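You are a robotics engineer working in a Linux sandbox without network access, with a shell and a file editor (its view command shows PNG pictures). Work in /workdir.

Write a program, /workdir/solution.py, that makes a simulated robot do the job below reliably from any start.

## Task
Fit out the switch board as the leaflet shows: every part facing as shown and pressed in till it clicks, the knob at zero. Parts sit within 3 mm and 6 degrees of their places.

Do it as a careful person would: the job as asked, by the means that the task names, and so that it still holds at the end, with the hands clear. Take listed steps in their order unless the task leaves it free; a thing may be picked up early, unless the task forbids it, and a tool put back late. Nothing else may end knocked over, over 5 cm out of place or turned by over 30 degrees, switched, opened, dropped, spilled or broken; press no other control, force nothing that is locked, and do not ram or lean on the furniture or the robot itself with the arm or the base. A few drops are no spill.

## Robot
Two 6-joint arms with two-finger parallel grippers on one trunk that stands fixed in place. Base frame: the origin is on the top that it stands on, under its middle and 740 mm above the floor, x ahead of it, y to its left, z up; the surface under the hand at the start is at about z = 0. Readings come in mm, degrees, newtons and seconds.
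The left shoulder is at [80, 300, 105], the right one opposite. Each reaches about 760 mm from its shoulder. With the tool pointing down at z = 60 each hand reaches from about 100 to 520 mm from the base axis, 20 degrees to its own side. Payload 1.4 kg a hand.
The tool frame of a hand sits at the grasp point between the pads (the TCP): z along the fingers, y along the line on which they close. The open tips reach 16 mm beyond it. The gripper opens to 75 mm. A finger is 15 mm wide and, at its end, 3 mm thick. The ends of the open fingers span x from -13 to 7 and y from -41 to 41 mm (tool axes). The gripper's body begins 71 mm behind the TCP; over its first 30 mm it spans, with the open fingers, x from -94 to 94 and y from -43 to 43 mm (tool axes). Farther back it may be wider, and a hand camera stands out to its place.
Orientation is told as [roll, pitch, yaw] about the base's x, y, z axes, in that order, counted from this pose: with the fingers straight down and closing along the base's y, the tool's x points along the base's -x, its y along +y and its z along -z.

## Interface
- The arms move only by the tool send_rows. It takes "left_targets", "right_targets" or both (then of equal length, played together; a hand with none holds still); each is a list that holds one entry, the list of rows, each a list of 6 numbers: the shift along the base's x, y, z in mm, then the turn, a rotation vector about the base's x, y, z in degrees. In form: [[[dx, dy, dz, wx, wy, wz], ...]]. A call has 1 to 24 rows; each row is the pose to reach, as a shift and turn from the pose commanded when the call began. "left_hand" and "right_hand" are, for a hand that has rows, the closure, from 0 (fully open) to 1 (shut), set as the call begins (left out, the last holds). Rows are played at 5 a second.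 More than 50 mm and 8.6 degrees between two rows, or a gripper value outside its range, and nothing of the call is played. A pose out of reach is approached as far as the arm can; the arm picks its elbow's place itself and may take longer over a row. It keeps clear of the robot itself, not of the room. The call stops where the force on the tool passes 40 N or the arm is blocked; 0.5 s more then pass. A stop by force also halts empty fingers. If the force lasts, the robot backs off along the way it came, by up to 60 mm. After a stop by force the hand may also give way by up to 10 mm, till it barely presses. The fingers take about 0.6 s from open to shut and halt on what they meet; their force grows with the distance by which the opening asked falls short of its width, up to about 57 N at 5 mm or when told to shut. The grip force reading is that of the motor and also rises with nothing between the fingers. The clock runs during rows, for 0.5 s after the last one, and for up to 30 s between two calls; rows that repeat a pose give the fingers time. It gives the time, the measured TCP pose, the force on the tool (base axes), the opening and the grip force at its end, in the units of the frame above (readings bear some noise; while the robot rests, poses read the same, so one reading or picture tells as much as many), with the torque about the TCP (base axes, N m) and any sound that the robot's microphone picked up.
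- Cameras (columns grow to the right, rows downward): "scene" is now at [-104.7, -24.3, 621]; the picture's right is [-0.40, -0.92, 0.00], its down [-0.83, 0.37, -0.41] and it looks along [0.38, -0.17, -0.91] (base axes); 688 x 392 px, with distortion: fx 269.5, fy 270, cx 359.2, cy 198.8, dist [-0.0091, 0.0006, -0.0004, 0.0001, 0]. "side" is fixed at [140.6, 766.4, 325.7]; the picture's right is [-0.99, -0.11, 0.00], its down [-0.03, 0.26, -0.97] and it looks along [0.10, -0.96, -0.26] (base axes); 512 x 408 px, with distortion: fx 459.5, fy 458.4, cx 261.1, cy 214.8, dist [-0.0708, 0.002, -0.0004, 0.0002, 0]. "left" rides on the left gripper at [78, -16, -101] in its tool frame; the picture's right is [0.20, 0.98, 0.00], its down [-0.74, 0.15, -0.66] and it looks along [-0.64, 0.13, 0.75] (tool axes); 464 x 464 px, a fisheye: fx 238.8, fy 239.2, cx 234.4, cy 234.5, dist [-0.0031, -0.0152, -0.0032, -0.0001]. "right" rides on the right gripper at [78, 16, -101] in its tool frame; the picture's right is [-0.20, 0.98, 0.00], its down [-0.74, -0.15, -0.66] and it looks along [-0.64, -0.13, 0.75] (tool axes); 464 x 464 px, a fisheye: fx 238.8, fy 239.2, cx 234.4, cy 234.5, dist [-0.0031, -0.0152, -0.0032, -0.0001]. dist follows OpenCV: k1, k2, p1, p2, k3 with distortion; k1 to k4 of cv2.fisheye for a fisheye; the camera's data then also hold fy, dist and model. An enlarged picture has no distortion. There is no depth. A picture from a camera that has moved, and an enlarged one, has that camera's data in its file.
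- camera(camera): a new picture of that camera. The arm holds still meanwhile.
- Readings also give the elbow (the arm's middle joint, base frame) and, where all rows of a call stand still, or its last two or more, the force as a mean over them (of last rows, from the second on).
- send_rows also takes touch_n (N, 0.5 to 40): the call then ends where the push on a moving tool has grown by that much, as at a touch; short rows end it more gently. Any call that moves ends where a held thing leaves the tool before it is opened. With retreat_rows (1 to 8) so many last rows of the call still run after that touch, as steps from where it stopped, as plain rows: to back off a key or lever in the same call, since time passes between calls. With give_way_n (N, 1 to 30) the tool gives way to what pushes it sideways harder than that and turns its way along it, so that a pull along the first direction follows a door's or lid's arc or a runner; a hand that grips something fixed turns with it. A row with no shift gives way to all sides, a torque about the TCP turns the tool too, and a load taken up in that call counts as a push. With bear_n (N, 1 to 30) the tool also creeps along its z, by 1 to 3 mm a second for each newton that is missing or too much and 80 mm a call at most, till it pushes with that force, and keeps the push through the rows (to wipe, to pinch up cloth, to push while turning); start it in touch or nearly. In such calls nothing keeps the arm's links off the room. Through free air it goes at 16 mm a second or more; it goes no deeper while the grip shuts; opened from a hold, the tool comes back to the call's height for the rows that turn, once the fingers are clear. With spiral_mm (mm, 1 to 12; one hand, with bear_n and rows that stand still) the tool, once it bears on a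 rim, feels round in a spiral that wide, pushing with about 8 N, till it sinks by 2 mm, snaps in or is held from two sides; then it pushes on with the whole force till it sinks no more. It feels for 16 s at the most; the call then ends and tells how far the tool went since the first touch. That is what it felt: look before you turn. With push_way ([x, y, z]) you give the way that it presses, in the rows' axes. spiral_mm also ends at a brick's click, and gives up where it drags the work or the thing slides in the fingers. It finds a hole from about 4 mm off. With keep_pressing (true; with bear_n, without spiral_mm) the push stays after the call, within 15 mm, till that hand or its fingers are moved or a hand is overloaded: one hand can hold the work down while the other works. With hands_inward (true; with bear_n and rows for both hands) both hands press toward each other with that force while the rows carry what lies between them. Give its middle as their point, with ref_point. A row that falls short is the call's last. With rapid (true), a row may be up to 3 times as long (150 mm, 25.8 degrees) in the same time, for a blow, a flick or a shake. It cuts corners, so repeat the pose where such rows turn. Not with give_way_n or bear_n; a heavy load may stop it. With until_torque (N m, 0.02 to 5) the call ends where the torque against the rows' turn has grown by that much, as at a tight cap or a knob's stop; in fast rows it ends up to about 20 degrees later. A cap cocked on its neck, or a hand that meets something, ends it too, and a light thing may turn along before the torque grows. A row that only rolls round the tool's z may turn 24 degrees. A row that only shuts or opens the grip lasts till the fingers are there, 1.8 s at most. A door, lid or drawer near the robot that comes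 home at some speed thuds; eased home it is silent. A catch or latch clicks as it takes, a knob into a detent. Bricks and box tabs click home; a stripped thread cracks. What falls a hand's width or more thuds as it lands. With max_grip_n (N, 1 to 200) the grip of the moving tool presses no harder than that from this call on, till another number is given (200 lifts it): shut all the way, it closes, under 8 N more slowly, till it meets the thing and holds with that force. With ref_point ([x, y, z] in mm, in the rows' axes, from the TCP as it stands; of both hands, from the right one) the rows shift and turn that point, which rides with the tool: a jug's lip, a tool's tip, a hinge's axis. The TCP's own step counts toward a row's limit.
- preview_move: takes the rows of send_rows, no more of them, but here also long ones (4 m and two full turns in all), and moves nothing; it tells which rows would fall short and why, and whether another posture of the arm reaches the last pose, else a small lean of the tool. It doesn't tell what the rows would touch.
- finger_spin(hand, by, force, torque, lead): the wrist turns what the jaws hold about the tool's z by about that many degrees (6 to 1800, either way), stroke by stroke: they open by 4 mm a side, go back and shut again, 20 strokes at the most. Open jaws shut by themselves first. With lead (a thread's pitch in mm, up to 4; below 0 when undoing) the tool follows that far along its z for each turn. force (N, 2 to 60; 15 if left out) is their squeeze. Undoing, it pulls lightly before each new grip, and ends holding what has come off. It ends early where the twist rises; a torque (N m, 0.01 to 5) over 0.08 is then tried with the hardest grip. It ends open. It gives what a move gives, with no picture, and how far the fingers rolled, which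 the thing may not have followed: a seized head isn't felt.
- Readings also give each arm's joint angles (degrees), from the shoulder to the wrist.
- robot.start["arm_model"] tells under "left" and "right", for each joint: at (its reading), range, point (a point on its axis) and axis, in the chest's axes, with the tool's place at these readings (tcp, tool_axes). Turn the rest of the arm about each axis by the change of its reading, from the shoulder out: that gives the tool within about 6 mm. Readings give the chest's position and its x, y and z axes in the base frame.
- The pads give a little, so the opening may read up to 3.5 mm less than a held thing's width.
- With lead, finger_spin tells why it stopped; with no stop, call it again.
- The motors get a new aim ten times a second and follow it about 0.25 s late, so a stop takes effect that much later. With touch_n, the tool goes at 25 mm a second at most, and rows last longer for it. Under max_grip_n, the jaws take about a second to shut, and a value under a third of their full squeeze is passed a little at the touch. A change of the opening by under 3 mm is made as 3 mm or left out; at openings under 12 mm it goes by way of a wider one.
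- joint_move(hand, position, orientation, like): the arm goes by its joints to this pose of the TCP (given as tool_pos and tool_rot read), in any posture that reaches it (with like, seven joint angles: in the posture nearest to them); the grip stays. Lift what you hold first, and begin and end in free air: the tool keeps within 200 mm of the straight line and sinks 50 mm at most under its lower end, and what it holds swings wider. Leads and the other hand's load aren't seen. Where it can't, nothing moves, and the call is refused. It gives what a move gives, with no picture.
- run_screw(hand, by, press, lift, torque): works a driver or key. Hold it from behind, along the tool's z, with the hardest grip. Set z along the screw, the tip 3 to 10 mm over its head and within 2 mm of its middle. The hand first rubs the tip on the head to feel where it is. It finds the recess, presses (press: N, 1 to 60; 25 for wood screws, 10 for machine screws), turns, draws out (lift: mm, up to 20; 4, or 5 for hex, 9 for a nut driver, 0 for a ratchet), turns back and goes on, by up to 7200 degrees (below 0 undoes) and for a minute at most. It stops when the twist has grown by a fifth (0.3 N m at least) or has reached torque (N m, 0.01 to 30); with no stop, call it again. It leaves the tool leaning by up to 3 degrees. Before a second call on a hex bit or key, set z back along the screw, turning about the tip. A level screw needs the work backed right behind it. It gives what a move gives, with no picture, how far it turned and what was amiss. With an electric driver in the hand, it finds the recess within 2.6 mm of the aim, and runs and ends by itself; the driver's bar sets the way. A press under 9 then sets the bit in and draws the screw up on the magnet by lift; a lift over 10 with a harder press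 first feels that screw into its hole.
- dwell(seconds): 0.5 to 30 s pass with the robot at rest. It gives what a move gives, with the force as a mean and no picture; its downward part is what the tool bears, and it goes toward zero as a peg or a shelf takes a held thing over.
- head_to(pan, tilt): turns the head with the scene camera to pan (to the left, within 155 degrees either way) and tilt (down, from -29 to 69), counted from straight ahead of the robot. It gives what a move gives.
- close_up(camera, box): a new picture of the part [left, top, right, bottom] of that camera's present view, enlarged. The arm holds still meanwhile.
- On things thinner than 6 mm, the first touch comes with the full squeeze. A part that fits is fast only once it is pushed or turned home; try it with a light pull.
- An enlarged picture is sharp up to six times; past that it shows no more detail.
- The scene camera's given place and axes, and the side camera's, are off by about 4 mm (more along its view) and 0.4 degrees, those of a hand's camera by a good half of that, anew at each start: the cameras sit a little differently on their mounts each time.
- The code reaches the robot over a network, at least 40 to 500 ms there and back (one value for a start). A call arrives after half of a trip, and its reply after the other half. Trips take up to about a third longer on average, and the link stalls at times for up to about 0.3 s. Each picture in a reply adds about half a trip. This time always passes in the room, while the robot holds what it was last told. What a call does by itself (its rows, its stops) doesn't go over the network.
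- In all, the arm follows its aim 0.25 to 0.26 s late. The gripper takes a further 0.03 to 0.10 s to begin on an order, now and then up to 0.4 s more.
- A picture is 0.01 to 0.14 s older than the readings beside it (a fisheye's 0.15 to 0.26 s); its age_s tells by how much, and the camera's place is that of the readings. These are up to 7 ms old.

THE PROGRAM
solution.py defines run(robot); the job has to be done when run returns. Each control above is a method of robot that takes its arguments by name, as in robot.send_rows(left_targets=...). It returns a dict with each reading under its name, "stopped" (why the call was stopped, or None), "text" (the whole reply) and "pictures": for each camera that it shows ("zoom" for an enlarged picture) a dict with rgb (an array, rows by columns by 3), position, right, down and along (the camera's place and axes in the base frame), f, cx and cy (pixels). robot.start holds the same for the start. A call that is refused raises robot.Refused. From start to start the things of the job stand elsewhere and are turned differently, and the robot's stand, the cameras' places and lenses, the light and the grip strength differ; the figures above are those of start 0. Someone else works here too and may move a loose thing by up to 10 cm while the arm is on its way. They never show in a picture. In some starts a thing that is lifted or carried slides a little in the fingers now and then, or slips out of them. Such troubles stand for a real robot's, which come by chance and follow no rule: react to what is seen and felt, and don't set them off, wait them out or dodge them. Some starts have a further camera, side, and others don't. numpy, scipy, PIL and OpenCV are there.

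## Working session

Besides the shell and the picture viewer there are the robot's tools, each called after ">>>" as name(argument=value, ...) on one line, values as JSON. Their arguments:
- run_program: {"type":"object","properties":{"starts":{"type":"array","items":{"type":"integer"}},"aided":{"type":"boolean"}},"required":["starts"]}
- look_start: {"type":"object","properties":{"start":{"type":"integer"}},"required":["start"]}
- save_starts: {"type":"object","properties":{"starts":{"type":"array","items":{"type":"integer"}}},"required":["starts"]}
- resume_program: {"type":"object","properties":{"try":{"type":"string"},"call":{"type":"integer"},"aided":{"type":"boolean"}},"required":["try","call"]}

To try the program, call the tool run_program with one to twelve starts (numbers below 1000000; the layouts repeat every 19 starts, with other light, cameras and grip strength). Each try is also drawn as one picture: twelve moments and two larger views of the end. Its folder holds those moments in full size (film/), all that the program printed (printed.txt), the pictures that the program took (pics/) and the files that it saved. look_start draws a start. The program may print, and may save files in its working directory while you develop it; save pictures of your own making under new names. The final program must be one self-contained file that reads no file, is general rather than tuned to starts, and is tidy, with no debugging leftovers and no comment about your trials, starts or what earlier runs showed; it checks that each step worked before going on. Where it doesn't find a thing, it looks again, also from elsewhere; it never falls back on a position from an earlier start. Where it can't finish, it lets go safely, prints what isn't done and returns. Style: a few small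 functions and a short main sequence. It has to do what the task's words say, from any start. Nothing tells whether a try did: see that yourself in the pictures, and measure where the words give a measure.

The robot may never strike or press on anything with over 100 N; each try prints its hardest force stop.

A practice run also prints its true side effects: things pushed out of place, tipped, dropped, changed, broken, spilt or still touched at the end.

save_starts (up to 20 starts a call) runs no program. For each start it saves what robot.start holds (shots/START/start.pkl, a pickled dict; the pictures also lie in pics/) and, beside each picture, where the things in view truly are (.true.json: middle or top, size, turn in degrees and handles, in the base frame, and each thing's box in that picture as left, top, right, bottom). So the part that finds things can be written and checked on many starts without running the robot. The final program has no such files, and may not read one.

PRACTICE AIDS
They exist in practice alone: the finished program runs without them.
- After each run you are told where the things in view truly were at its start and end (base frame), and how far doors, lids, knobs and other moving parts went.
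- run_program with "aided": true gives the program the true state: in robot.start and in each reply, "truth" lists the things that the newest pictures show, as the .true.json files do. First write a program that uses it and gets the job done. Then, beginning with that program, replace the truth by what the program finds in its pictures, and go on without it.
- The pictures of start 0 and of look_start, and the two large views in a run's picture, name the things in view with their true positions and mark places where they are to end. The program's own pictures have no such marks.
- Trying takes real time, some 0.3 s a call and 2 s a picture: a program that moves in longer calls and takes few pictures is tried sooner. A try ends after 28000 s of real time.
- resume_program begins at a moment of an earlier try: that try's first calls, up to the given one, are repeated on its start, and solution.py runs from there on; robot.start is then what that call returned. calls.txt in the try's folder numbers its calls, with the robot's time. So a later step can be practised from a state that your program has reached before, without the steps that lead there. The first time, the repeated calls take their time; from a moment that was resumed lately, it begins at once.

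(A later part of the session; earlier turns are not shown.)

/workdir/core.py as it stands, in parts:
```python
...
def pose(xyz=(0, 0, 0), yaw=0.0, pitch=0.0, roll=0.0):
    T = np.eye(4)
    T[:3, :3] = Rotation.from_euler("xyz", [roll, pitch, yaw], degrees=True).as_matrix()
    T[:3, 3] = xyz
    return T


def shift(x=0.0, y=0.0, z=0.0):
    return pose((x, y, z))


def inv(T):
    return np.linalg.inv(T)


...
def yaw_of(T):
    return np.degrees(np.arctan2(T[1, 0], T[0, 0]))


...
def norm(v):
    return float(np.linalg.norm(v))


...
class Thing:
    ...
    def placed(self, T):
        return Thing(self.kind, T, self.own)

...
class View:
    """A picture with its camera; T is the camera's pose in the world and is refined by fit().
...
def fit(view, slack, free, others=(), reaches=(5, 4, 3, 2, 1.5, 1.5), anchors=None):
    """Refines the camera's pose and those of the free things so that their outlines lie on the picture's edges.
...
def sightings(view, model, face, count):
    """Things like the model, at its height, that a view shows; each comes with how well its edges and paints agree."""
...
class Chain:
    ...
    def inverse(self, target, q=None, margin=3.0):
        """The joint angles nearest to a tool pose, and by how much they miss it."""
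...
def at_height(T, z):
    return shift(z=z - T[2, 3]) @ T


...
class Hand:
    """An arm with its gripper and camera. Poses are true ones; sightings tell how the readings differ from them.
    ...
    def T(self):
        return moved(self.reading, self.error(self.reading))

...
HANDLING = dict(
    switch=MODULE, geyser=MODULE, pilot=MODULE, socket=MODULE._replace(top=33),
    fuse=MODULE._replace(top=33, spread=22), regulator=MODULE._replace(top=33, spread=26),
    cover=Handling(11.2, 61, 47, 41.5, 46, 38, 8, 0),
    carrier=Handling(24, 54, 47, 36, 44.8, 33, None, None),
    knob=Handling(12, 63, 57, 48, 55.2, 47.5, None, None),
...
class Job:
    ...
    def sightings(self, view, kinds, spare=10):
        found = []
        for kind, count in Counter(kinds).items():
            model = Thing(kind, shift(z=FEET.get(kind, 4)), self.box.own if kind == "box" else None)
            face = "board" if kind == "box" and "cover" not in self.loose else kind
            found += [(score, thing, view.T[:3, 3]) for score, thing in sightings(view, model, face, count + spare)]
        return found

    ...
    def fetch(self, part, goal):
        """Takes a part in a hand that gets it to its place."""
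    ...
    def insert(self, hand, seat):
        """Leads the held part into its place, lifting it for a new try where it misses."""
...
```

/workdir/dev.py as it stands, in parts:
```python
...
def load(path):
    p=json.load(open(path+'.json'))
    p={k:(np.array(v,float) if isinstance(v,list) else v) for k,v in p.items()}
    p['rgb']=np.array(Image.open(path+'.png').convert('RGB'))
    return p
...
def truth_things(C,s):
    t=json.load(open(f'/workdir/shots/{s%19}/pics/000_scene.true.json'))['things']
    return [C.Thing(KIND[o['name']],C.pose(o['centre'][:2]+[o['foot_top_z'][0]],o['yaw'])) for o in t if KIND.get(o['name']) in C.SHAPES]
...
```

```bash
cd /workdir && cat > /tmp/plan3.py <<'EOF'
import sys,time; sys.path.insert(0,'/workdir')
from dev import *
import core as C,pickle
class R: pass
C.Hand.park=lambda s:setattr(s,'parked',True); C.Hand.stays_clear=lambda s,p:True
def pick(s,p,h,hold):
    h.parked=False; s.h,s.hold,s.p=h,hold,p; t=np.degrees(np.arcsin((hold@C.DOWN)[2,0])); out.append(f'{h.side[0]}{t:.0f}'+('x' if abs(hold[1,1])<.5 and p.kind not in C.ROUND else '')+f'/e{h.chain.inverse(p.T@hold)[0][2]:.0f}')
def set_down(s,h,T): s.p.T=T; out.append(f'>({T[0,3]:.0f},{T[1,3]:.0f})>')
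C.Job.pick=pick; C.Job.set_down=set_down
for L,turn,bx,by in eval(sys.argv[1]):
    r=R(); r.start=pickle.load(open(f'/workdir/shots/{L}/start.pkl','rb')); j=C.Job(r); t0=time.time()
    th=truth_things(C,L); j.box=box=[t for t in th if t.kind=='box'][0]; out=[]
    M=C.pose((bx,by,0),turn)@C.shift(-box.T[0,3],-box.T[1,3])
    for t in th: t.T=M@t.T
    f=lambda k:[t for t in th if t.kind==k][0].T
    j.things=th+[C.Thing('tray',C.at_height(f('cover')@C.shift(0,20),0)),C.Thing('tray',C.at_height(f('carrier')@C.shift(0,80),0))]
    trays=[t.T[:2,3].round() for t in j.things[-2:]]
    for kind,c,rr in C.LEAFLET:
        p=min((t for t in j.things if t.kind==kind),key=lambda t:C.norm(t.T[:2,3]-box.T[:2,3])); out.append(' '+kind[:2]+':')
        try: j.fetch(p,box.T@C.shift(c*C.PITCH,rr*C.ROW,C.HANDLING[kind].seat))
        except C.Mishap as e: out.append('FAIL')
        j.things.remove(p)
    print((L,turn,bx,by),*trays,round(time.time()-t0),''.join(out),flush=True)
EOF
timeout 550 python3 /tmp/plan3.py "[(1,-45,385,76),(1,-30,380,40),(1,-20,380,0),(1,20,380,-50),(1,30,380,-100),(1,45,400,-120),(1,0,420,-120),(1,0,420,80),(1,0,300,130),(1,0,340,-240)]"
```

```text
(1, -45, 385, 76) [ 243. -127.] [587. 249.] 22  sw:l32x/e62>(145,70)>l8/e127 sw:l36x/e57>(145,70)>l8/e127 sw:FAIL sw:FAIL sw:FAIL so:FAIL re:l20x/e58>(145,70)>l14/e128 ge:l32x/e58>(145,70)>l14/e128 pi:l32/e61>(220,105)>l14/e124 fu:l20/e55 co:l14/e67 ca:l14/e65 kn:r14/e127 la:l14/e81
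(1, -30, 380, 40) [ 295. -193.] [530. 259.] 16  sw:l26x/e67>(220,35)>l-4/e119 sw:l26x/e61>(170,0)>r20/e121 sw:l32x/e65>(170,0)>l14/e112 sw:l32x/e54>(170,0)>l14/e112 sw:FAIL so:l26x/e66>(170,0)>l14/e112 re:l14/e65>(170,0)>l14/e108 ge:l20/e60 pi:l14/e69 fu:l14/e80 co:r14/e131 ca:l14/e91 kn:r14/e115 la:l14/e92
(1, -20, 380, 0) [ 337. -244.] [489. 242.] 10  sw:l20x/e62>(170,0)>l14/e113 sw:l20x/e61>(170,0)>l14/e113 sw:l20x/e57>(170,0)>r14/e114 sw:l26x/e65>(170,0)>r14/e114 sw:l26x/e58>(170,0)>l14/e113 so:l2/e67 re:l14/e76>(170,0)>r14/e112 ge:l8/e71 pi:l14/e91 fu:l14/e96 co:r14/e125 ca:l14/e104 kn:r14/e103 la:l14/e101
(1, 20, 380, -50) [ 504. -265.] [308. 206.] 12  sw:l14/e94 sw:l14/e102 sw:l14/e108 sw:l20/e115 sw:l14/e116>(170,0)>r14/e113 so:l14/e132 re:l14/e118>(170,0)>r14/e113 ge:l14/e126 pi:l14/e145 fu:l14/e141 co:r8/e72 ca:l14/e137 kn:r26/e60>(170,0)>r14/e116 la:r14/e68
(1, 30, 380, -100) [ 539. -290.] [265. 139.] 12  sw:l14/e99 sw:l20/e115 sw:l20/e122 sw:l14/e125>(145,-35)>r14/e122 sw:l14/e131>(145,-35)>r14/e122 so:l14/e140>(145,-35)>r14/e122 re:r14/e64 ge:r20/e55 pi:l14/e145 fu:l14/e139 co:r14/e60 ca:r14/e84 kn:r32/e60>(145,-35)>r14/e126 la:r14/e95
(1, 45, 400, -120) [ 603. -262.] [227.  82.] 21  sw:l14/e102 sw:l20/e120 sw:l14/e124>(120,-105)>r8/e134 sw:l14/e132>(120,-105)>r8/e134 sw:l14/e140>(120,-105)>r2/e138 so:r8/e62 re:r14/e81 ge:r14/e79 pi:r14/e91 fu:r14/e99 co:r36/e61 ca:r14/e108 kn:FAIL la:r14/e107
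(1, 0, 420, -120) [ 463. -364.] [440. 145.] 13  sw:l26x/e63>(170,0)>r14/e114 sw:l20x/e61>(170,0)>r14/e114 sw:l14x/e56>(170,0)>r14/e114 sw:l14x/e63>(170,0)>r14/e114 sw:l14x/e67>(170,0)>r14/e114 so:l14/e90>(170,0)>r14/e114 re:l14/e77>(170,0)>r14/e114 ge:l14/e85>(170,0)>r14/e114 pi:l14/e112>(170,0)>r14/e114 fu:l20/e112 co:r14/e86 ca:l20/e116 kn:r20/e63 la:r14/e57
(1, 0, 420, 80) [ 463. -164.] [440. 345.] 13  sw:l14x/e68>(170,0)>l14/e114 sw:l14x/e69>(170,0)>l14/e114 sw:l14x/e68>(170,0)>l14/e114 sw:l14x/e65>(170,0)>l14/e114 sw:l14x/e60>(170,0)>l14/e114 so:l14/e82 re:l14/e91 ge:l14/e88 pi:l8/e107 fu:l14/e108 co:r26/e90 ca:l14/e118 kn:r20/e57>(170,0)>l14/e115 la:l14/e113
(1, 0, 300, 130) [ 343. -114.] [320. 395.] 4  sw:l14/e103 sw:l14/e101 sw:l14/e97 sw:l8/e96 sw:l-4/e98 so:l14/e113>(145,70)>l14/e128 re:l14/e120 ge:l8/e118 pi:l-4/e114 fu:l2/e125 co:l20/e58 ca:l14/e137 kn:r14/e85 la:l14/e137
(1, 0, 340, -240) [ 383. -484.] [360.  25.] 4  sw:r14/e70 sw:r14/e59 sw:l14/e61>(170,0)>r14/e114 sw:l14/e72>(170,0)>r14/e114 sw:l14/e79>(170,0)>r14/e114 so:r20/e56 re:r14/e85 ge:r14/e69 pi:r14/e64 fu:r14/e80 co:r14/e99 ca:r14/e94 kn:r14/e72 la:r14/e108
```

```bash
cd /workdir && cat > /tmp/moves.py <<'EOF'
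import glob,re,sys,numpy as np
for d in sorted(sum((glob.glob(f'runs/{r}_start*') for r in sys.argv[1:]),[])):
    S=[[(k,*map(float,v)) for k,*v in re.findall(r'(\w+)\((-?\d+),(-?\d+),(-?\d+);(-?\d+)\)',l)] for l in open(d+'/printed.txt') if 'SURVEY' in l]
    out=[]
    for a,b in zip(S,S[1:]):
        for t in b:
            same=[u for u in a if u[0]==t[0]]
            if same and min(np.hypot(u[1]-t[1],u[2]-t[2]) for u in same)>12:
                gone=[u for u in same if min(np.hypot(u[1]-w[1],u[2]-w[2]) for w in b if w[0]==t[0])>12]
                u=min(gone or same,key=lambda u:np.hypot(u[1]-t[1],u[2]-t[2]))
                out.append(f'{t[0]} {u[1:3]}->{t[1:]} d={np.hypot(u[1]-t[1],u[2]-t[2]):.0f}')
    if len(S)>1: print(d[5:],len(S),out)
EOF
python3 /tmp/moves.py 017 018 019 024; grep -n -B6 -A12 "out of reach" runs/019_start218/printed.txt | cut -c1-200 | head -50
```

```text
017_start101 2 []
017_start105 3 ['box (323.0, -188.0)->(315.0, -177.0, -0.0, -92.0) d=14']
017_start106 2 ['soc (310.0, 318.0)->(285.0, 305.0, 4.0, -90.0) d=28']
017_start107 2 ['reg (363.0, 198.0)->(132.0, 21.0, 0.0, -102.0) d=291']
017_start112 2 []
017_start113 5 ['reg (351.0, 148.0)->(90.0, -33.0, 0.0, -87.0) d=318']
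017_start97 5 ['kno (634.0, -213.0)->(116.0, -93.0, 0.0, -56.0) d=532']
017_start98 2 []
018_start191 2 ['pil (271.0, 327.0)->(360.0, 314.0, 4.0, -90.0) d=90']
018_start192 2 []
018_start196 2 []
018_start201 2 ['swi (385.0, 151.0)->(357.0, 142.0, 4.0, -89.0) d=29']
018_start203 2 []
019_start211 5 []
019_start213 2 ['gey (310.0, 297.0)->(294.0, 227.0, 4.0, -99.0) d=72', 'kno (426.0, -276.0)->(421.0, -263.0, 4.0, -98.0) d=14']
019_start217 2 ['swi (430.0, 207.0)->(352.0, 203.0, 4.0, -89.0) d=78']
019_start218 3 ['swi (439.0, 207.0)->(413.0, 221.0, 4.0, -92.0) d=30']
019_start219 2 ['pil (229.0, 181.0)->(257.0, 171.0, 4.0, -91.0) d=30']
024_start228 2 ['swi (389.0, 58.0)->(368.0, 51.0, 4.0, -95.0) d=22']
024_start229 2 ['swi (442.0, 197.0)->(451.0, 176.0, 4.0, -87.0) d=23']
024_start233 2 ['swi (385.0, 55.0)->(368.0, 45.0, 4.0, -86.0) d=20']
10-MISHAP 73.9 the switch isn't where it was
11-the switch isn't where it was
12-  SELECT tra:0.77 tra:0.68 box:0.73 reg:0.74 gey:0.70 car:0.64 kno:0.75 lam:0.61 cov:0.75 swi:0.81 swi:0.79 swi:0.82 swi:0.83 swi:0.78 soc:0.78 pil:0.70 fus:0.66 | missing [] | rest [(0.46, 'carrie
13-    #4 look 0.74 [ 0.5   5.12 -0.59 -1.83 -2.74  1.77]
14-    #5 look 0.75 [ 2.78  7.59 -0.46  1.78  3.31 -0.48]
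15-  SURVEY 135.8 tra(358,-253,-0;80) box(341,28,-1;-89) tra(358,290,-0;90) swi(437,338,4;-89) swi(438,295,4;-90) swi(413,221,4;-92) swi(439,252,4;-89) soc(357,373,4;-90) swi(437,382,4;-89) cov(341,-2
16:MISHAP 135.8 the switch is out of reach
17:the switch is out of reach
18-  SELECT tra:0.77 tra:0.68 box:0.73 reg:0.74 gey:0.71 kno:0.74 lam:0.61 cov:0.75 swi:0.81 swi:0.78 swi:0.82 swi:0.83 swi:0.83 soc:0.77 pil:0.70 fus:0.66 car:0.67 | missing [] | rest [(0.46, 'carrie
19-    #6 look 0.73 [ 0.46  4.77 -0.08 -1.83 -2.63  1.83]
20-    #7 look 0.76 [ 2.67  7.47 -0.4   1.71  3.24 -0.47]
21-  SURVEY 236.2 tra(358,-252,-0;80) box(341,28,-1;-89) tra(358,290,-0;90) swi(437,338,4;-89) swi(437,382,4;-90) swi(438,295,4;-89) swi(413,221,4;-93) swi(439,252,4;-89) soc(358,373,4;-90) cov(341,-2
22-  pick left 14 180 [412.77 221.2    4.15] opening 51.25
23-    #8 look 0.71 [-0.02 -4.79  0.07 -0.97  0.56 -0.64]
24-   approach [  1.15   4.78 -64.91   0.8   -0.91   2.68] ('switch', 0.69, 192)
25-    #9 look 0.71 [ 0.21  2.1  -0.47  0.13  0.27  0.68]
26-   align [-1.33 -2.8   1.19 -0.21 -0.52 -0.63] ('switch', 0.7, 184)
27-    #10 look 0.7 [ 0.33  0.07  0.33  0.03 -0.09  0.06]
28-   align [ 0.25 -0.6   0.48 -0.04 -0.23 -0.22] ('switch', 0.7, 185)
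29-    #11 look 0.7 [ 0.8  -0.86  0.3   0.02  0.03 -0.08]
```

```bash
cd /workdir && grep -l "slipped" runs/0*/printed.txt; for f in $(grep -l "slipped" runs/01[5-9]*/printed.txt runs/024*/printed.txt); do echo == $f; grep -B7 -A4 "MISHAP.*slipped" $f | cut -c1-220; done; grep -h ">>" runs/01[789]*/printed.txt runs/024*/printed.txt | sed 's/[0-9.-]\+/N/g' | sort | uniq -c | sort -rn | head -20 | cut -c1-220
```

```text
runs/017_start107/printed.txt
runs/018_start196/printed.txt
== runs/017_start107/printed.txt
    #133 look 0.73 [-0.05 -1.06  0.25 -0.26  0.07 -0.05]
   align [ 0.88 -0.57 -0.02  0.39 -0.    0.17] ('regulator', 0.74, 220)
    #134 look 0.66 [-0.91 -1.06  0.1   0.27 -0.05  0.48]
   pick [ 1.19  0.23  0.74 -0.01 -0.15 -0.  ] ('regulator', 0.52, 220)
   width 43.7
   >> 635.5 stopped in row 6 (right hand): the held thing left the tool; the commanded pose is now the measured one
   relax [ 0.1 -0.2 -0.5]
MISHAP 636.5 the regulator slipped out of the fingers
the regulator slipped out of the fingers
  SELECT tra:0.73 box:0.73 tra:0.72 gey:0.67 pil:0.72 fus:0.81 car:0.73 lam:0.53 cov:0.81 kno:0.71 reg:0.62 | missing [] | rest [(0.5, 'carrier'), (0.46, 'carrier'), (0.42, 'carrier')]
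  SURVEY 643.3 box(366,-48,0;-103) tra(336,-325,0;84) tra(361,248,-0;89) fus(285,295,4;-91) cov(319,-323,24;-96) car(285,249,6;-91) pil(285,339,4;-90) kno(438,-334,4;-95) gey(365,266,4;-91) reg(132,21,0;-102) lam(285,179
  pick right 14 0 [131.99  21.18   0.  ] opening 62.0
== runs/018_start196/printed.txt
    #154 look 0.8 [ 0.37  0.22  0.44 -0.06  0.07 -0.14]
   align [-0.43 -0.54 -1.8   0.44  0.22  0.3 ] ('regulator', 0.78, 220)
    #155 look 0.74 [ 0.36  0.11  0.18 -0.02 -0.11  0.01]
   pick [-1.43  1.12 -1.63  0.08  0.53  0.3 ] ('regulator', 0.71, 220)
   width 43.5
   >> 648.3 stopped in row 7 (left hand): the held thing left the tool; the commanded pose is now the measured one
   relax [ 0.4 -0.1  0.7]
MISHAP 649.1 the regulator slipped out of the fingers
the regulator slipped out of the fingers
  SELECT tra:0.67 tra:0.65 box:0.72 reg:0.87 car:0.78 kno:0.80 lam:0.63 gey:0.72 pil:0.82 fus:0.85 cov:0.77 | missing [] | rest [(0.51, 'carrier'), (0.51, 'carrier'), (0.48, 'carrier')]
  SURVEY 656.4 box(369,-120,-0;-88) tra(358,144,0;90) tra(338,-385,0;95) reg(369,107,4;-81) fus(281,191,4;-90) pil(281,234,4;-90) kno(438,-380,4;-85) car(281,145,6;-90) cov(321,-390,24;-85) gey(361,163,4;-90) lam(282,75,
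  pick left 14 180 [369.16 107.27   4.  ] opening 62.25
    642    >> N heard: snap
      2    >> N stopped in row N (left hand): the force on the tool passed its limit at N N (the readings are from after the stop); the commanded pose is now the measured one
      1    >> N stopped in row N (right hand): the held thing left the tool; the commanded pose is now the measured one
      1    >> N stopped in row N (right hand): the force on the tool passed its limit at N N (the readings are from after the stop); the commanded pose is now the measured one
      1    >> N stopped in row N (left hand): the held thing left the tool; the commanded pose is now the measured one
      1    >> N left hand out of reach, approached as far as the arm can: row N (row N: the arm would meet the robot's body; short by N mm and N degrees)
```

```bash
cd /workdir && cat > /tmp/slides.py <<'EOF'
import glob,re,sys,numpy as np
n=0
for d in sorted(sum((glob.glob(f'runs/{r}_start*') for r in sys.argv[1:]),[])):
    out=[];k=0;part=None;prev=''
    L=open(d+'/printed.txt').read().split('\n')
    for i,l in enumerate(L):
        if l.startswith('PART'): part=l.split()[1]
        if l.startswith('   width'): k=0; n+=1
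        m=re.search(r'examine ([\d.]+) \[([^\]]*)\]',l)
        if m:
            v=np.array(m[2].split(),float)
            if abs(v[2])>2.2 or abs(v[0])>4 or np.abs(v[3:]).max()>6: out.append(f'{part}#{k}:{v[[0,2,4]].round(1).tolist()}')
            k+=1
    if out: print(d[5:],' '.join(out))
print(n,'grasps')
EOF
python3 /tmp/slides.py 017 018 019 024 | cut -c1-400
```

```text
017_start101 knob#0:[1.0, -2.5, 1.4]
017_start105 knob#0:[2.6, -5.2, 1.0]
017_start106 socket#1:[1.2, 3.6, 1.3]
017_start107 socket#6:[2.3, 5.3, 1.2]
017_start111 fuse#1:[1.0, 3.1, 0.2]
017_start97 knob#0:[8.2, -14.3, 1.0]
017_start98 socket#3:[1.2, 5.8, 0.1]
018_start190 knob#0:[1.5, -2.2, 2.8]
018_start191 knob#0:[1.3, -2.6, 1.2]
018_start193 switch#0:[-0.7, -2.8, -0.2]
018_start196 knob#0:[-0.6, -2.7, 0.9]
018_start200 regulator#0:[-1.6, -3.6, -0.4]
018_start202 regulator#0:[0.3, -2.4, -0.3]
018_start208 knob#0:[0.3, -2.4, 1.2]
019_start211 fuse#0:[0.1, 2.6, -0.7] carrier#0:[0.9, -2.4, -1.2] lamp#1:[2.1, 10.1, 0.3]
019_start213 socket#0:[1.9, 5.6, 3.2]
019_start216 fuse#6:[0.0, 4.1, -1.8]
019_start222 knob#0:[0.2, -2.4, 1.1]
019_start225 fuse#1:[0.7, 2.3, -0.2]
019_start226 switch#8:[-1.6, -2.4, -6.1]
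024_start228 cover#0:[9.3, -0.5, -0.1]
024_start238 knob#0:[7.6, -8.8, 1.2]
024_start240 fuse#1:[0.6, 4.5, -0.2]
024_start245 switch#0:[-1.5, -3.2, -0.3] switch#0:[-1.4, -3.0, -0.2]
773 grasps
```

```bash
cd /workdir && awk '/PART cover/,/PART carrier/' runs/024_start238/printed.txt | cut -c1-170 | head -14; awk '/PART knob/,/PART lamp/' runs/024_start238/printed.txt | cut -c1-170; awk '/PART knob/,/PART lamp/' runs/024_start249/printed.txt | cut -c1-170 | head -30
```

```text
PART cover 0 0 t 778.3
  pick right 8 180 [ 286.21 -493.67   24.26] opening 39.5
    #207 look 0.75 [ 3.63  0.04  1.5   0.35 -0.41  0.41]
   approach [ -1.09  -0.2  -63.77  -0.79   0.17  -0.29] ('cover', 0.84, 515)
    #208 look 0.81 [ 1.16 -1.98  0.59  0.11  0.09 -0.45]
   align [-0.59  1.61 -0.96 -0.28 -0.09  0.71] ('cover', 0.89, 429)
    #209 look 0.81 [-0.56 -0.66 -0.76 -0.19  0.19  0.03]
   descend [ 1.01  0.61  0.46  0.07  0.08 -0.01] ('cover', 0.87, 414)
   width 20.6
    #210 examine 0.74 [ 1.04  0.13 -0.2   0.23  0.14  0.07] cam [-0.06 -0.7   0.6 ] sq [0.13 0.23 0.07]
    #211 look 0.74 [ 0.21  1.38  1.06 -0.12  0.56 -0.13]
    #212 examine 0.65 [ 0.05  0.15 -0.29  0.59 -0.04  0.08] cam [ 0.25 -0.26  0.03] sq [0.28 0.82 0.16]
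   approach [  1.92  -1.05 -32.08   0.01  -0.51  -0.3 ] ('box', 0.76, 1095)
    #213 look 0.74 [-0.69 -0.72  0.82  0.12  0.1  -0.66]
PART knob 2 1 t 884.0
  pick right 14 -100 [ 405.19 -480.19    4.23] opening 44.85
    #238 look 0.68 [-7.23 -2.79  9.22  0.62  0.39 -2.37]
   approach [  6.85   7.   -90.78  -0.98  -0.48  -4.78] ('knob', 0.61, 84)
    #239 look 0.75 [-2.13  3.18  1.11  0.11 -0.35 -0.23]
   align [ 4.56 -3.   -1.17 -0.08  0.45  0.84] ('knob', 0.56, 86)
    #240 look 0.75 [ 0.24  0.04 -0.61 -0.26  0.13 -0.63]
   align [-1.01  0.55  0.24  0.22 -0.    1.  ] ('knob', 0.56, 86)
    #241 look 0.73 [ 1.19  0.84 -0.23 -0.55  0.17 -0.72]
   descend [-0.82 -1.32 -1.7   0.25  0.04  5.63] ('knob', 0.53, 86)
   width 25.6
    #242 examine 0.84 [ 7.56  0.57 -8.81  0.23  1.25  1.86] cam [-0.16 -0.06 -0.15] sq [ 0.57 -0.24  0.07]
    #243 look 0.7 [-0.43  2.62 -0.18 -0.64  0.42 -0.25]
    #244 examine 0.89 [-0.02 -0.02  0.03  0.29  0.02  0.56] cam [ 0.18 -0.62 -0.34] sq [ 0.55 -0.11  0.03]
   approach [  0.4   -1.17 -32.18   0.22   0.31   0.09] ('box', 0.74, 315)
    #245 look 0.74 [-1.32  0.49  0.67 -0.07  0.1   0.57]
    #246 examine 0.89 [-0.01 -0.02  0.01  0.2  -0.19  0.18] cam [ 0.28 -0.11 -0.  ] sq [ 0.53  0.04 -0.01]
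   align [-0.44  1.06  0.32 -0.2  -0.21  0.02] ('box', 0.66, 311)
    #247 look 0.75 [-0.07  0.24 -0.02 -0.05  0.03 -0.02]
    #248 examine 0.89 [ 0.    0.01 -0.    0.02  0.03  0.09] cam [ 0.12 -0.06  0.05] sq [ 0.54  0.03 -0.01]
   align [-0.14  0.5   0.87 -0.15 -0.15 -0.02] ('box', 0.68, 317)
    #249 look 0.75 [ 0.06  0.12 -0.44 -0.06 -0.03  0.03]
    #250 examine 0.87 [-0.01 -0.01  0.01  0.03  0.03  0.03] cam [-0.03 -0.04 -0.04] sq [ 0.53  0.05 -0.01]
   insert [-0.28  0.51  0.54 -0.17 -0.11  0.11] ('box', 0.68, 321)
    #251 look 0.75 [ 0.28  1.69  0.38 -0.09 -0.19  0.18]
    #252 examine 0.88 [ 0.07  0.02 -0.09 -0.02 -0.05  0.03] cam [-0.15 -0.01  0.16] sq [ 0.56  0.02 -0.01]
   insert [ 0.71  0.18  5.29 -0.09 -0.   -0.01] ('box', 0.62, 343)
   push 10 True [ 2.34 -0.92  0.44] [ 0.6  0.2 11.2]
   push 15 True [ 3.35 -0.96  0.97] [ 1.4  0.6 16.5]
   >> 919.0 heard: snap
   push 20 True [ 4.47 -1.02  2.6 ] [ 2.7  0.7 21.4]
   clicks 1 right 16 [ 2.6  0.9 -0.2]
PART lamp 1 -1 t 924.2
PART knob 2 1 t 1039.6
  pick right 36 -120 [ 650.66 -219.83    4.26] opening 44.85
    #304 look 0.9 [ 2.19 -1.74  0.34 -0.54  0.44 -0.77]
   approach [  1.8    8.69 -84.56   0.01   0.22   2.32] ('knob', 0.85, 86)
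    #305 look 0.9 [ 1.19 -1.54  0.44 -0.18  0.19 -1.13]
   align [ 0.36  0.68  4.19 -0.01 -0.93  1.37] ('knob', 0.83, 86)
    #306 look 0.87 [ 1.32  0.08 -0.33  0.01  0.09 -0.15]
   descend [-0.17 -1.07  2.47 -0.34 -0.18  0.22] ('knob', 0.79, 86)
   width 25.7
    #307 examine 0.78 [ 1.43  0.36 -0.4   0.18  0.46 -0.41] cam [0.05 0.04 0.1 ] sq [ 0.36  0.31 -0.23]
  relay [ 120. -105.]
    #308 look 0.64 [-2.38 -1.87 -1.58  0.22 -0.12 -0.01]
    #309 examine 0.88 [ 0.19  0.04 -0.2  -0.43  0.12 -0.06] cam [ 0.07 -0.16  0.06] sq [ 0.4   0.06 -0.05]
   approach [  4.42   2.51 -94.46  -1.7   -0.74  -0.46] None
    #310 look 0.56 [-3.27 -5.35  1.03  0.12  0.35  1.2 ]
    #311 examine 0.9 [ 0.02  0.03 -0.06 -0.04  0.14 -0.15] cam [-0.02  0.08 -0.3 ] sq [ 0.43  0.1  -0.08]
   align [ 5.64  4.9  -0.15 -0.07 -0.84 -1.84] None
    #312 look 0.61 [ 1.45 -0.32 -0.    0.01  0.07 -0.05]
    #313 examine 0.9 [ 0.02  0.   -0.03 -0.07  0.02 -0.07] cam [-0.09 -0.07 -0.22] sq [ 0.44  0.09 -0.07]
   align [-1.65  1.76  0.94  0.06 -0.17  0.23] None
    #314 look 0.58 [-0.66  0.2  -0.28  0.13 -0.23  0.12]
  pick right 14 -80 [ 122.44 -103.98    0.21] opening 44.85
    #315 look 0.7 [-2.21 -1.   -0.53  0.29 -0.28  0.36]
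   approach [  3.92   3.04 -85.06  -0.02   0.15  -0.1 ] ('knob', 0.94, 84)
    #316 look 0.7 [ 0.66 -0.44 -0.97  0.16  0.07  0.01]
   align [-2.29 -1.16  2.62 -0.33  0.08  0.84] ('knob', 0.96, 86)
    #317 look 0.7 [-0.34 -0.35  0.09 -0.02  0.05 -0.  ]
   align [-0.64  1.34 -0.02  0.32  0.16  0.45] ('knob', 0.96, 86)
    #318 look 0.64 [ 0.92 -0.93 -0.22  0.02 -0.25  0.17]
   descend [ 1.14 -1.29 -0.6  -0.25 -0.18 -0.43] ('knob', 0.94, 86)
```

```bash
cd /workdir && python3 show.py runs/024_start238 "[238,239,240,241]" 1.3; grep -m1 SURVEY runs/024_start238/printed.txt | cut -c1-400; cat show.py | head -40
```

```text
  SURVEY 43.2 box(314,-198,-1;-91) tra(302,89,-1;90) tra(310,-492,0;7) reg(303,45,4;-90) swi(382,45,4;-89) swi(381,178,4;-90) kno(404,-480,4;-84) swi(382,134,4;-90) pil(221,179,4;-90) car(223,89,6;-90) swi(383,1,4;-90) gey(302,107,4;-90) fus(221,135,4;-90) swi(382,90,4;-89) soc(302,170,4;-90) lam(222,17,6;-89) cov(286,-493,24;-83)
import sys; sys.path.insert(0,'/workdir')
from dev import *
import core as C, pickle
def thing(a):
    t=C.Thing(a[0],a[1])
    if len(a)>2 and a[2]: t.own=C.Shape(); t.own.__dict__=a[2]
    return t
def shot(s):
    tag,p,T,th,rid,held=s[:6]; p=dict(p,rgb=cv2.imdecode(p['rgb'],1)) if p['rgb'].ndim<3 else p; v=C.View(p); v.T=T; v.riders=[thing(a) for a in rid]
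    return v,[thing(a) for a in th]+([thing(held)] if held else [])
if __name__=='__main__':
    S=pickle.load(open(sys.argv[1]+'/shots.pkl','rb'))
    idx=eval(sys.argv[2]) if len(sys.argv)>2 else range(len(S))
    k=float(sys.argv[3]) if len(sys.argv)>3 else 1
    ims=[]
    for i in idx:
        if i>=len(S): break
        v,th=shot(S[i]); im=draw(C,v,th if len(sys.argv)<5 else [],k=k,gamma=.7); cv2.putText(im,f'{i} {S[i][0]}',(3,14),0,.5,(255,255,0)); ims.append(im)
    tile(ims,max(1,min(len(ims),int(1900//ims[0].shape[1]))),'pics/m1.png')
```

View /workdir/pics/m1.png

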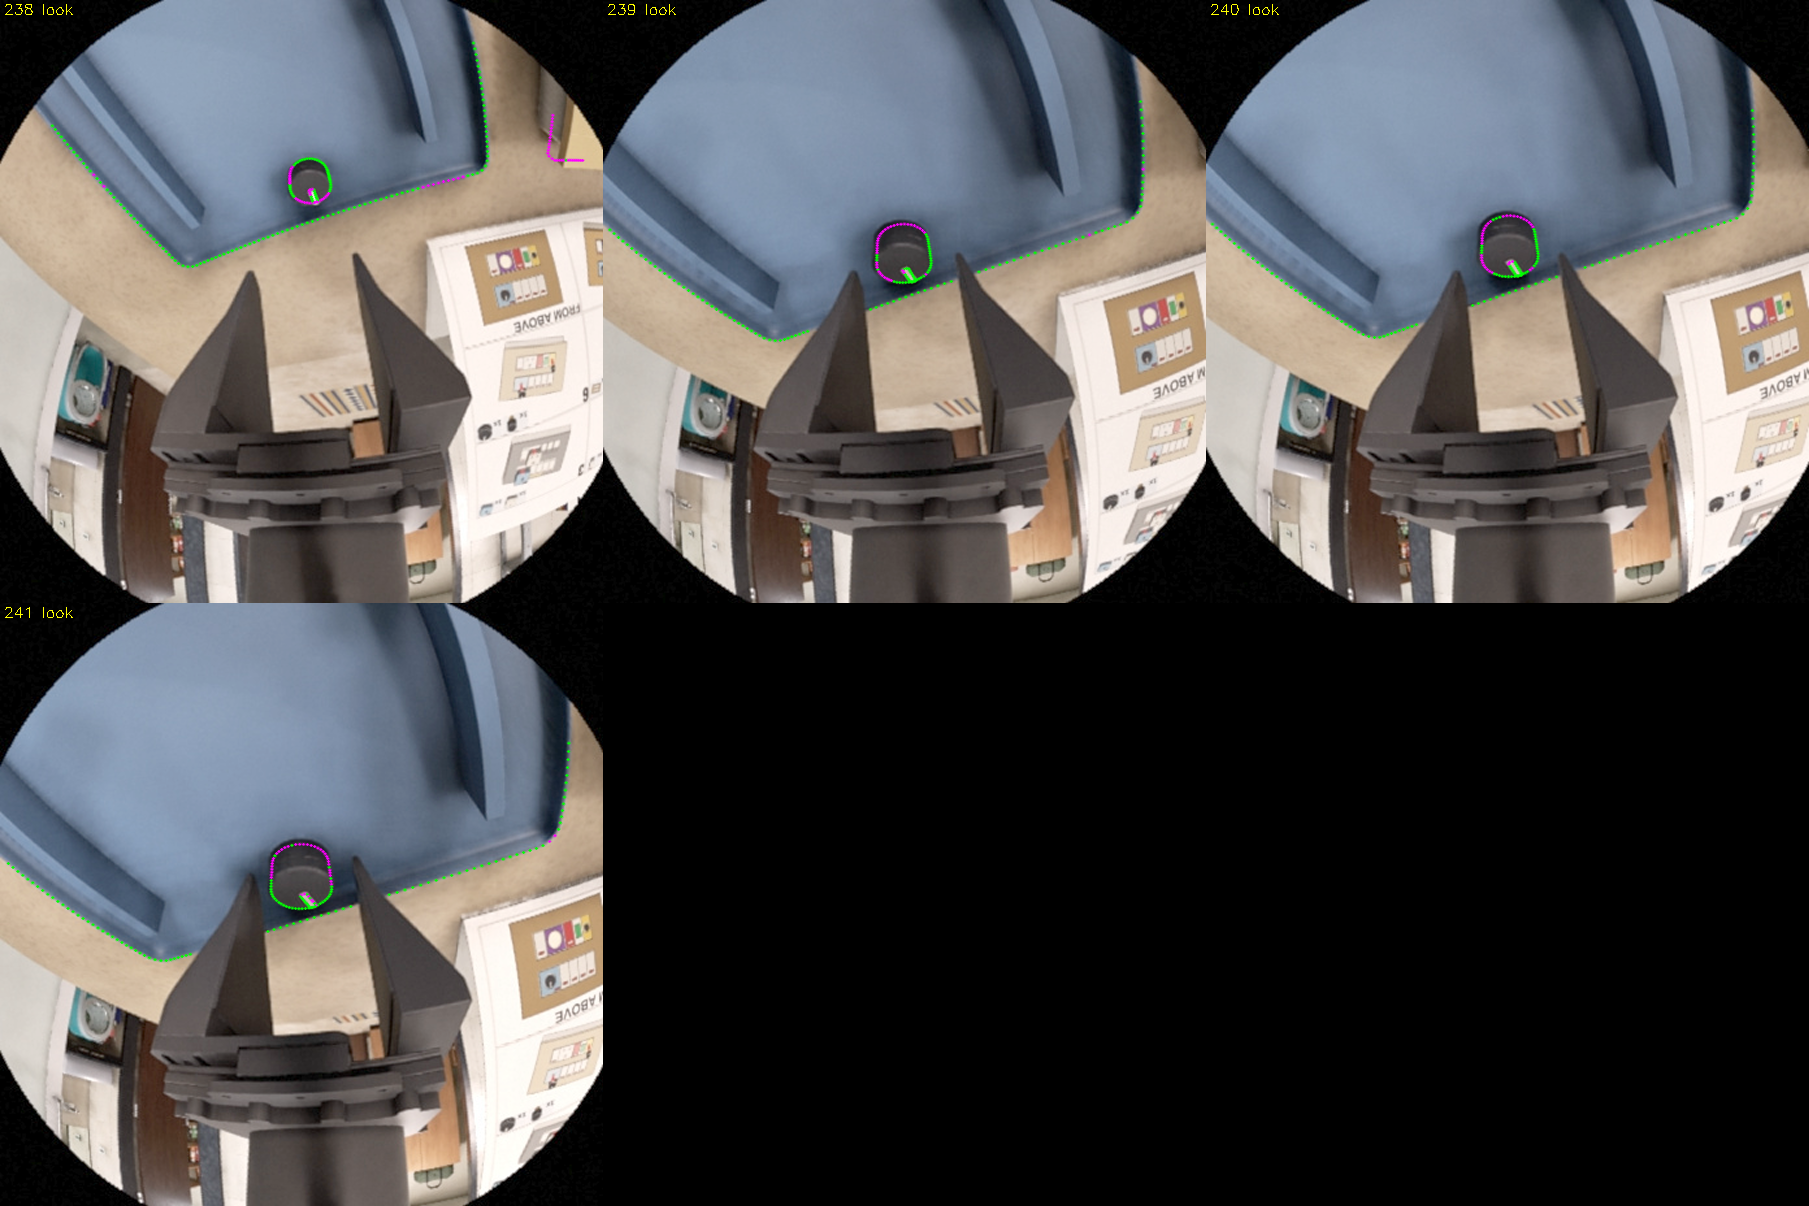

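```bash
cd /workdir && cat > /tmp/trays.py <<'EOF'
import glob,re,sys,numpy as np
n=0
for d in sorted(sum((glob.glob(f'runs/{r}_start*') for r in sys.argv[1:]),[])):
    for l in open(d+'/printed.txt'):
        if 'SURVEY' in l:
            S=[(k,*map(float,v)) for k,*v in re.findall(r'(\w+)\((-?\d+),(-?\d+),(-?\d+);(-?\d+)\)',l)]
            b=[s for s in S if s[0]=='box'][0]; n+=1
            for t in S:
                if t[0]=='tra' and abs((t[4]-b[4]+90)%180-90)>45: print(d,t,b)
print(n)
EOF
python3 /tmp/trays.py 017 018 019 024; ls runs/024_start238/pics | head -12; cat /tmp/fake.py | head -50; grep -n "def \|^class" dev.py
```

```text
runs/017_start113 ('tra', 339.0, -356.0, 0.0, 13.0) ('box', 371.0, -61.0, -0.0, -84.0)
runs/017_start113 ('tra', 343.0, -358.0, 0.0, 13.0) ('box', 375.0, -53.0, -0.0, -83.0)
runs/017_start113 ('tra', 343.0, -358.0, 0.0, 13.0) ('box', 375.0, -53.0, -0.0, -83.0)
runs/017_start113 ('tra', 343.0, -357.0, 0.0, 13.0) ('box', 375.0, -53.0, -0.0, -83.0)
runs/017_start113 ('tra', 343.0, -358.0, 0.0, 13.0) ('box', 375.0, -53.0, -0.0, -83.0)
runs/017_start97 ('tra', 573.0, -296.0, 0.0, 51.0) ('box', 379.0, -77.0, -0.0, -49.0)
runs/017_start97 ('tra', 572.0, -296.0, 0.0, 51.0) ('box', 373.0, -72.0, -0.0, -49.0)
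runs/017_start97 ('tra', 572.0, -295.0, 0.0, 51.0) ('box', 372.0, -72.0, -0.0, -49.0)
runs/018_start192 ('tra', 579.0, -294.0, 0.0, 51.0) ('box', 385.0, -74.0, -0.0, -49.0)
runs/019_start211 ('tra', 579.0, -294.0, 0.0, 51.0) ('box', 380.0, -79.0, -0.0, -49.0)
runs/019_start211 ('tra', 578.0, -294.0, 0.0, 51.0) ('box', 381.0, -79.0, -0.0, -49.0)
runs/019_start213 ('tra', 328.0, -259.0, -0.0, 173.0) ('box', 292.0, 13.0, -0.0, -90.0)
runs/019_start213 ('tra', 326.0, -248.0, 0.0, 172.0) ('box', 291.0, 20.0, -0.0, -90.0)
runs/024_start238 ('tra', 310.0, -492.0, 0.0, 7.0) ('box', 314.0, -198.0, -1.0, -91.0)
runs/024_start246 ('tra', 341.0, -362.0, -0.0, 12.0) ('box', 377.0, -62.0, -0.0, -84.0)
80
000_left.json
000_left.png
000_right.json
000_right.png
000_scene.json
000_scene.png
000_side.json
000_side.png
005_scene.json
005_scene.png
006_zoom.json
006_zoom.png
import sys; sys.path.insert(0,'/workdir')
from dev import *
import solution as C,pickle,glob,time
class R:
    class Refused(Exception): pass
    def head_to(s,**k): pass
    def camera(s,camera): return dict(pictures=dict(scene=load(sorted(glob.glob(s.d+'/pics/*_scene.png'))[1][:-4])))
    def close_up(s,camera,box):
        w=C.View(s.camera(0)['pictures']['scene']); zs=[load(f[:-4]) for f in sorted(glob.glob(s.d+'/pics/*_zoom.png'))[:3]]
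        mid=lambda z:w.project(z['position']+500*(z['along']+z['right']*(344-z['cx'])/z['f']+z['down']*(195-z['cy'])/z['f']))
        return dict(pictures=dict(zoom=min(zs,key=lambda z:C.norm(mid(z)-np.array(box).reshape(2,2).mean(0)))))
for st in eval(sys.argv[1]):
    r=R(); r.d=f'/workdir/runs/015_start{st}'; r.start=pickle.load(open(f'/workdir/shots/{st}/start.pkl','rb'))
    j=C.Job(r); j.out=[]; t0=time.time(); j.survey(); print(time.time()-t0)


    th=truth_things(C,st); E=np.array([C.step_to(o.T,t.T) for t in j.things if t.kind!='tray' for o in [min([o for o in th if o.kind==t.kind],key=lambda o:C.norm(o.T[:3,3]-t.T[:3,3]))]]); print('  err',st,np.abs(E).max(0),[t.T[:2,3].round() for t in j.things if t.kind=='tray'])
3:def load(path):
8:def proj(p,P):
12:def rect(p,x0,x1,y0,y1,z,s=5,gamma=1.0,grid=10):
24:def truth_things(C,s):
27:def draw(C,view,things,others=None,k=2,gamma=1.0):
36:def tile(ims,cols,out):
41:def plot(series,size=(460,330),title=''):
```

```bash
cd /workdir && cat > /tmp/trays2.py <<'EOF'
import sys; sys.path.insert(0,'/workdir')
from dev import *
import core as C,glob
for d in sys.argv[1:]:
    d='runs/'+d
    whole=C.View(load(sorted(glob.glob(d+'/pics/*_scene.png'))[1][:-4]))
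    j=C.Job.__new__(C.Job); j.box=C.Thing('box',np.eye(4)); j.loose=['cover']
    big=j.sightings(whole,C.FURNISHINGS,0)
    box=[t for _,t,_ in big if t.kind=='box'][0]
    C.fit(whole, np.array([2, 2, 10, 0.3, 0.3, 0.1]), {t: C.LEVEL for _, t, _ in big}, reaches=(4, 4, 3, 3, 2, 2, 1.5, 1.5))
    print(d,'box',round(C.yaw_of(box.T)),[(round(s,2),t.T[:2,3].round().tolist(),round(C.yaw_of(t.T))) for s,t,_ in big if t.kind=='tray'],(whole.T-C.View(whole.data).T)[:3,3].round(1))
    for f in sorted(glob.glob(d+'/pics/*_zoom.png'))[:3]:
        v=C.View(load(f[:-4])); v.T=whole.T@C.inv(C.View(whole.data).T)@v.T
        for s,t,_ in j.sightings(v,['tray'],1):
            if s>0.3:
                o=t.placed(t.T@C.pose(yaw=90)); C.fit(v,C.FIXED,{o:C.LEVEL},reaches=(7,6,5,4,3,2,1.5,1.5))
                ok=abs((C.yaw_of(t.T)-C.yaw_of(box.T)+90)%180-90)<45
                print('    ',t.T[:2,3].round(),'ok' if ok else 'WRONG',round(s,2),'match',round(t.match,2),'turned',round(o.match,2))
EOF
python3 /tmp/trays2.py 017_start113 017_start97 018_start192 019_start211 019_start213 024_start238 024_start246 024_start249 024_start228 024_start243
```

```text
runs/017_start113 box -84 [(np.float64(0.54), [348.0, -369.0], 14), (np.float64(0.7), [350.0, 185.0], 90)] [-2.5  2.5 13.4]
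     [ 343. -366.] ok 0.44 match 0.47 turned 0.47
     [348. 187.] ok 0.56 match 0.6 turned 0.55
runs/017_start97 box -49 [(np.float64(0.83), [181.0, 105.0], 135), (np.float64(0.44), [576.0, -299.0], 51)] [-2.1  2.4 -0.4]
     [182. 103.] ok 0.62 match 0.79 turned 0.33
     [ 576. -290.] ok 0.65 match 0.7 turned 0.46
runs/018_start192 box -49 [(np.float64(0.79), [187.0, 109.0], 135), (np.float64(0.43), [582.0, -295.0], 51)] [-1.4  2.1 -0.3]
     [190. 111.] ok 0.32 match 0.45 turned 0.47
     [ 583. -287.] ok 0.67 match 0.72 turned 0.45
runs/019_start211 box -49 [(np.float64(0.74), [182.0, 104.0], 135), (np.float64(0.39), [579.0, -300.0], 51)] [-1.8  1.5  2.1]
     [ 578. -291.] ok 0.32 match 0.79 turned 0.63
     [182. 102.] ok 0.49 match 0.7 turned 0.43
     [ 578. -291.] ok 0.66 match 0.7 turned 0.43
runs/019_start213 box -90 [(np.float64(0.55), [327.0, -261.0], 173), (np.float64(0.68), [308.0, 276.0], 90)] [0.8 3.2 9.1]
     [ 329. -265.] ok 0.46 match 0.48 turned 0.39
     [307. 276.] ok 0.58 match 0.63 turned 0.38
runs/024_start238 box -92 [(np.float64(0.73), [300.0, 88.0], 90), (np.float64(0.43), [311.0, -491.0], 7)] [ 0.4  0.2 -0.3]
     [298.  88.] ok 0.46 match 0.5 turned 0.54
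runs/024_start246 box -84 [(np.float64(0.38), [336.0, -365.0], 14), (np.float64(0.57), [353.0, 195.0], 90)] [0.1 2.1 9.2]
     [353. 194.] ok 0.34 match 0.7 turned 0.42
     [ 343. -359.] ok 0.37 match 0.41 turned 0.41
     [353. 194.] ok 0.65 match 0.73 turned 0.54
runs/024_start249 box -49 [(np.float64(0.56), [188.0, 102.0], 135), (np.float64(0.56), [584.0, -294.0], 141)] [ 1.3  0.6 -8.8]
     [189. 100.] ok 0.52 match 0.67 turned 0.35
     [ 584. -294.] ok 0.68 match 0.71 turned 0.45
runs/024_start228 box -93 [(np.float64(0.63), [308.0, 145.0], 90), (np.float64(0.55), [308.0, -384.0], 94)] [ 0.8  1.  -8.7]
     [ 306. -386.] ok 0.33 match 0.73 turned 0.62
     [306. 143.] ok 0.59 match 0.67 turned 0.56
     [ 306. -386.] ok 0.45 match 0.53 turned 0.47
runs/024_start243 box -92 [(np.float64(0.58), [341.0, -288.0], 148), (np.float64(0.74), [364.0, 286.0], 90)] [-1.8  1.9  1.2]
     [ 348. -286.] ok 0.73 match 0.8 turned 0.57
     [364. 286.] ok 0.52 match 0.63 turned 0.62
```

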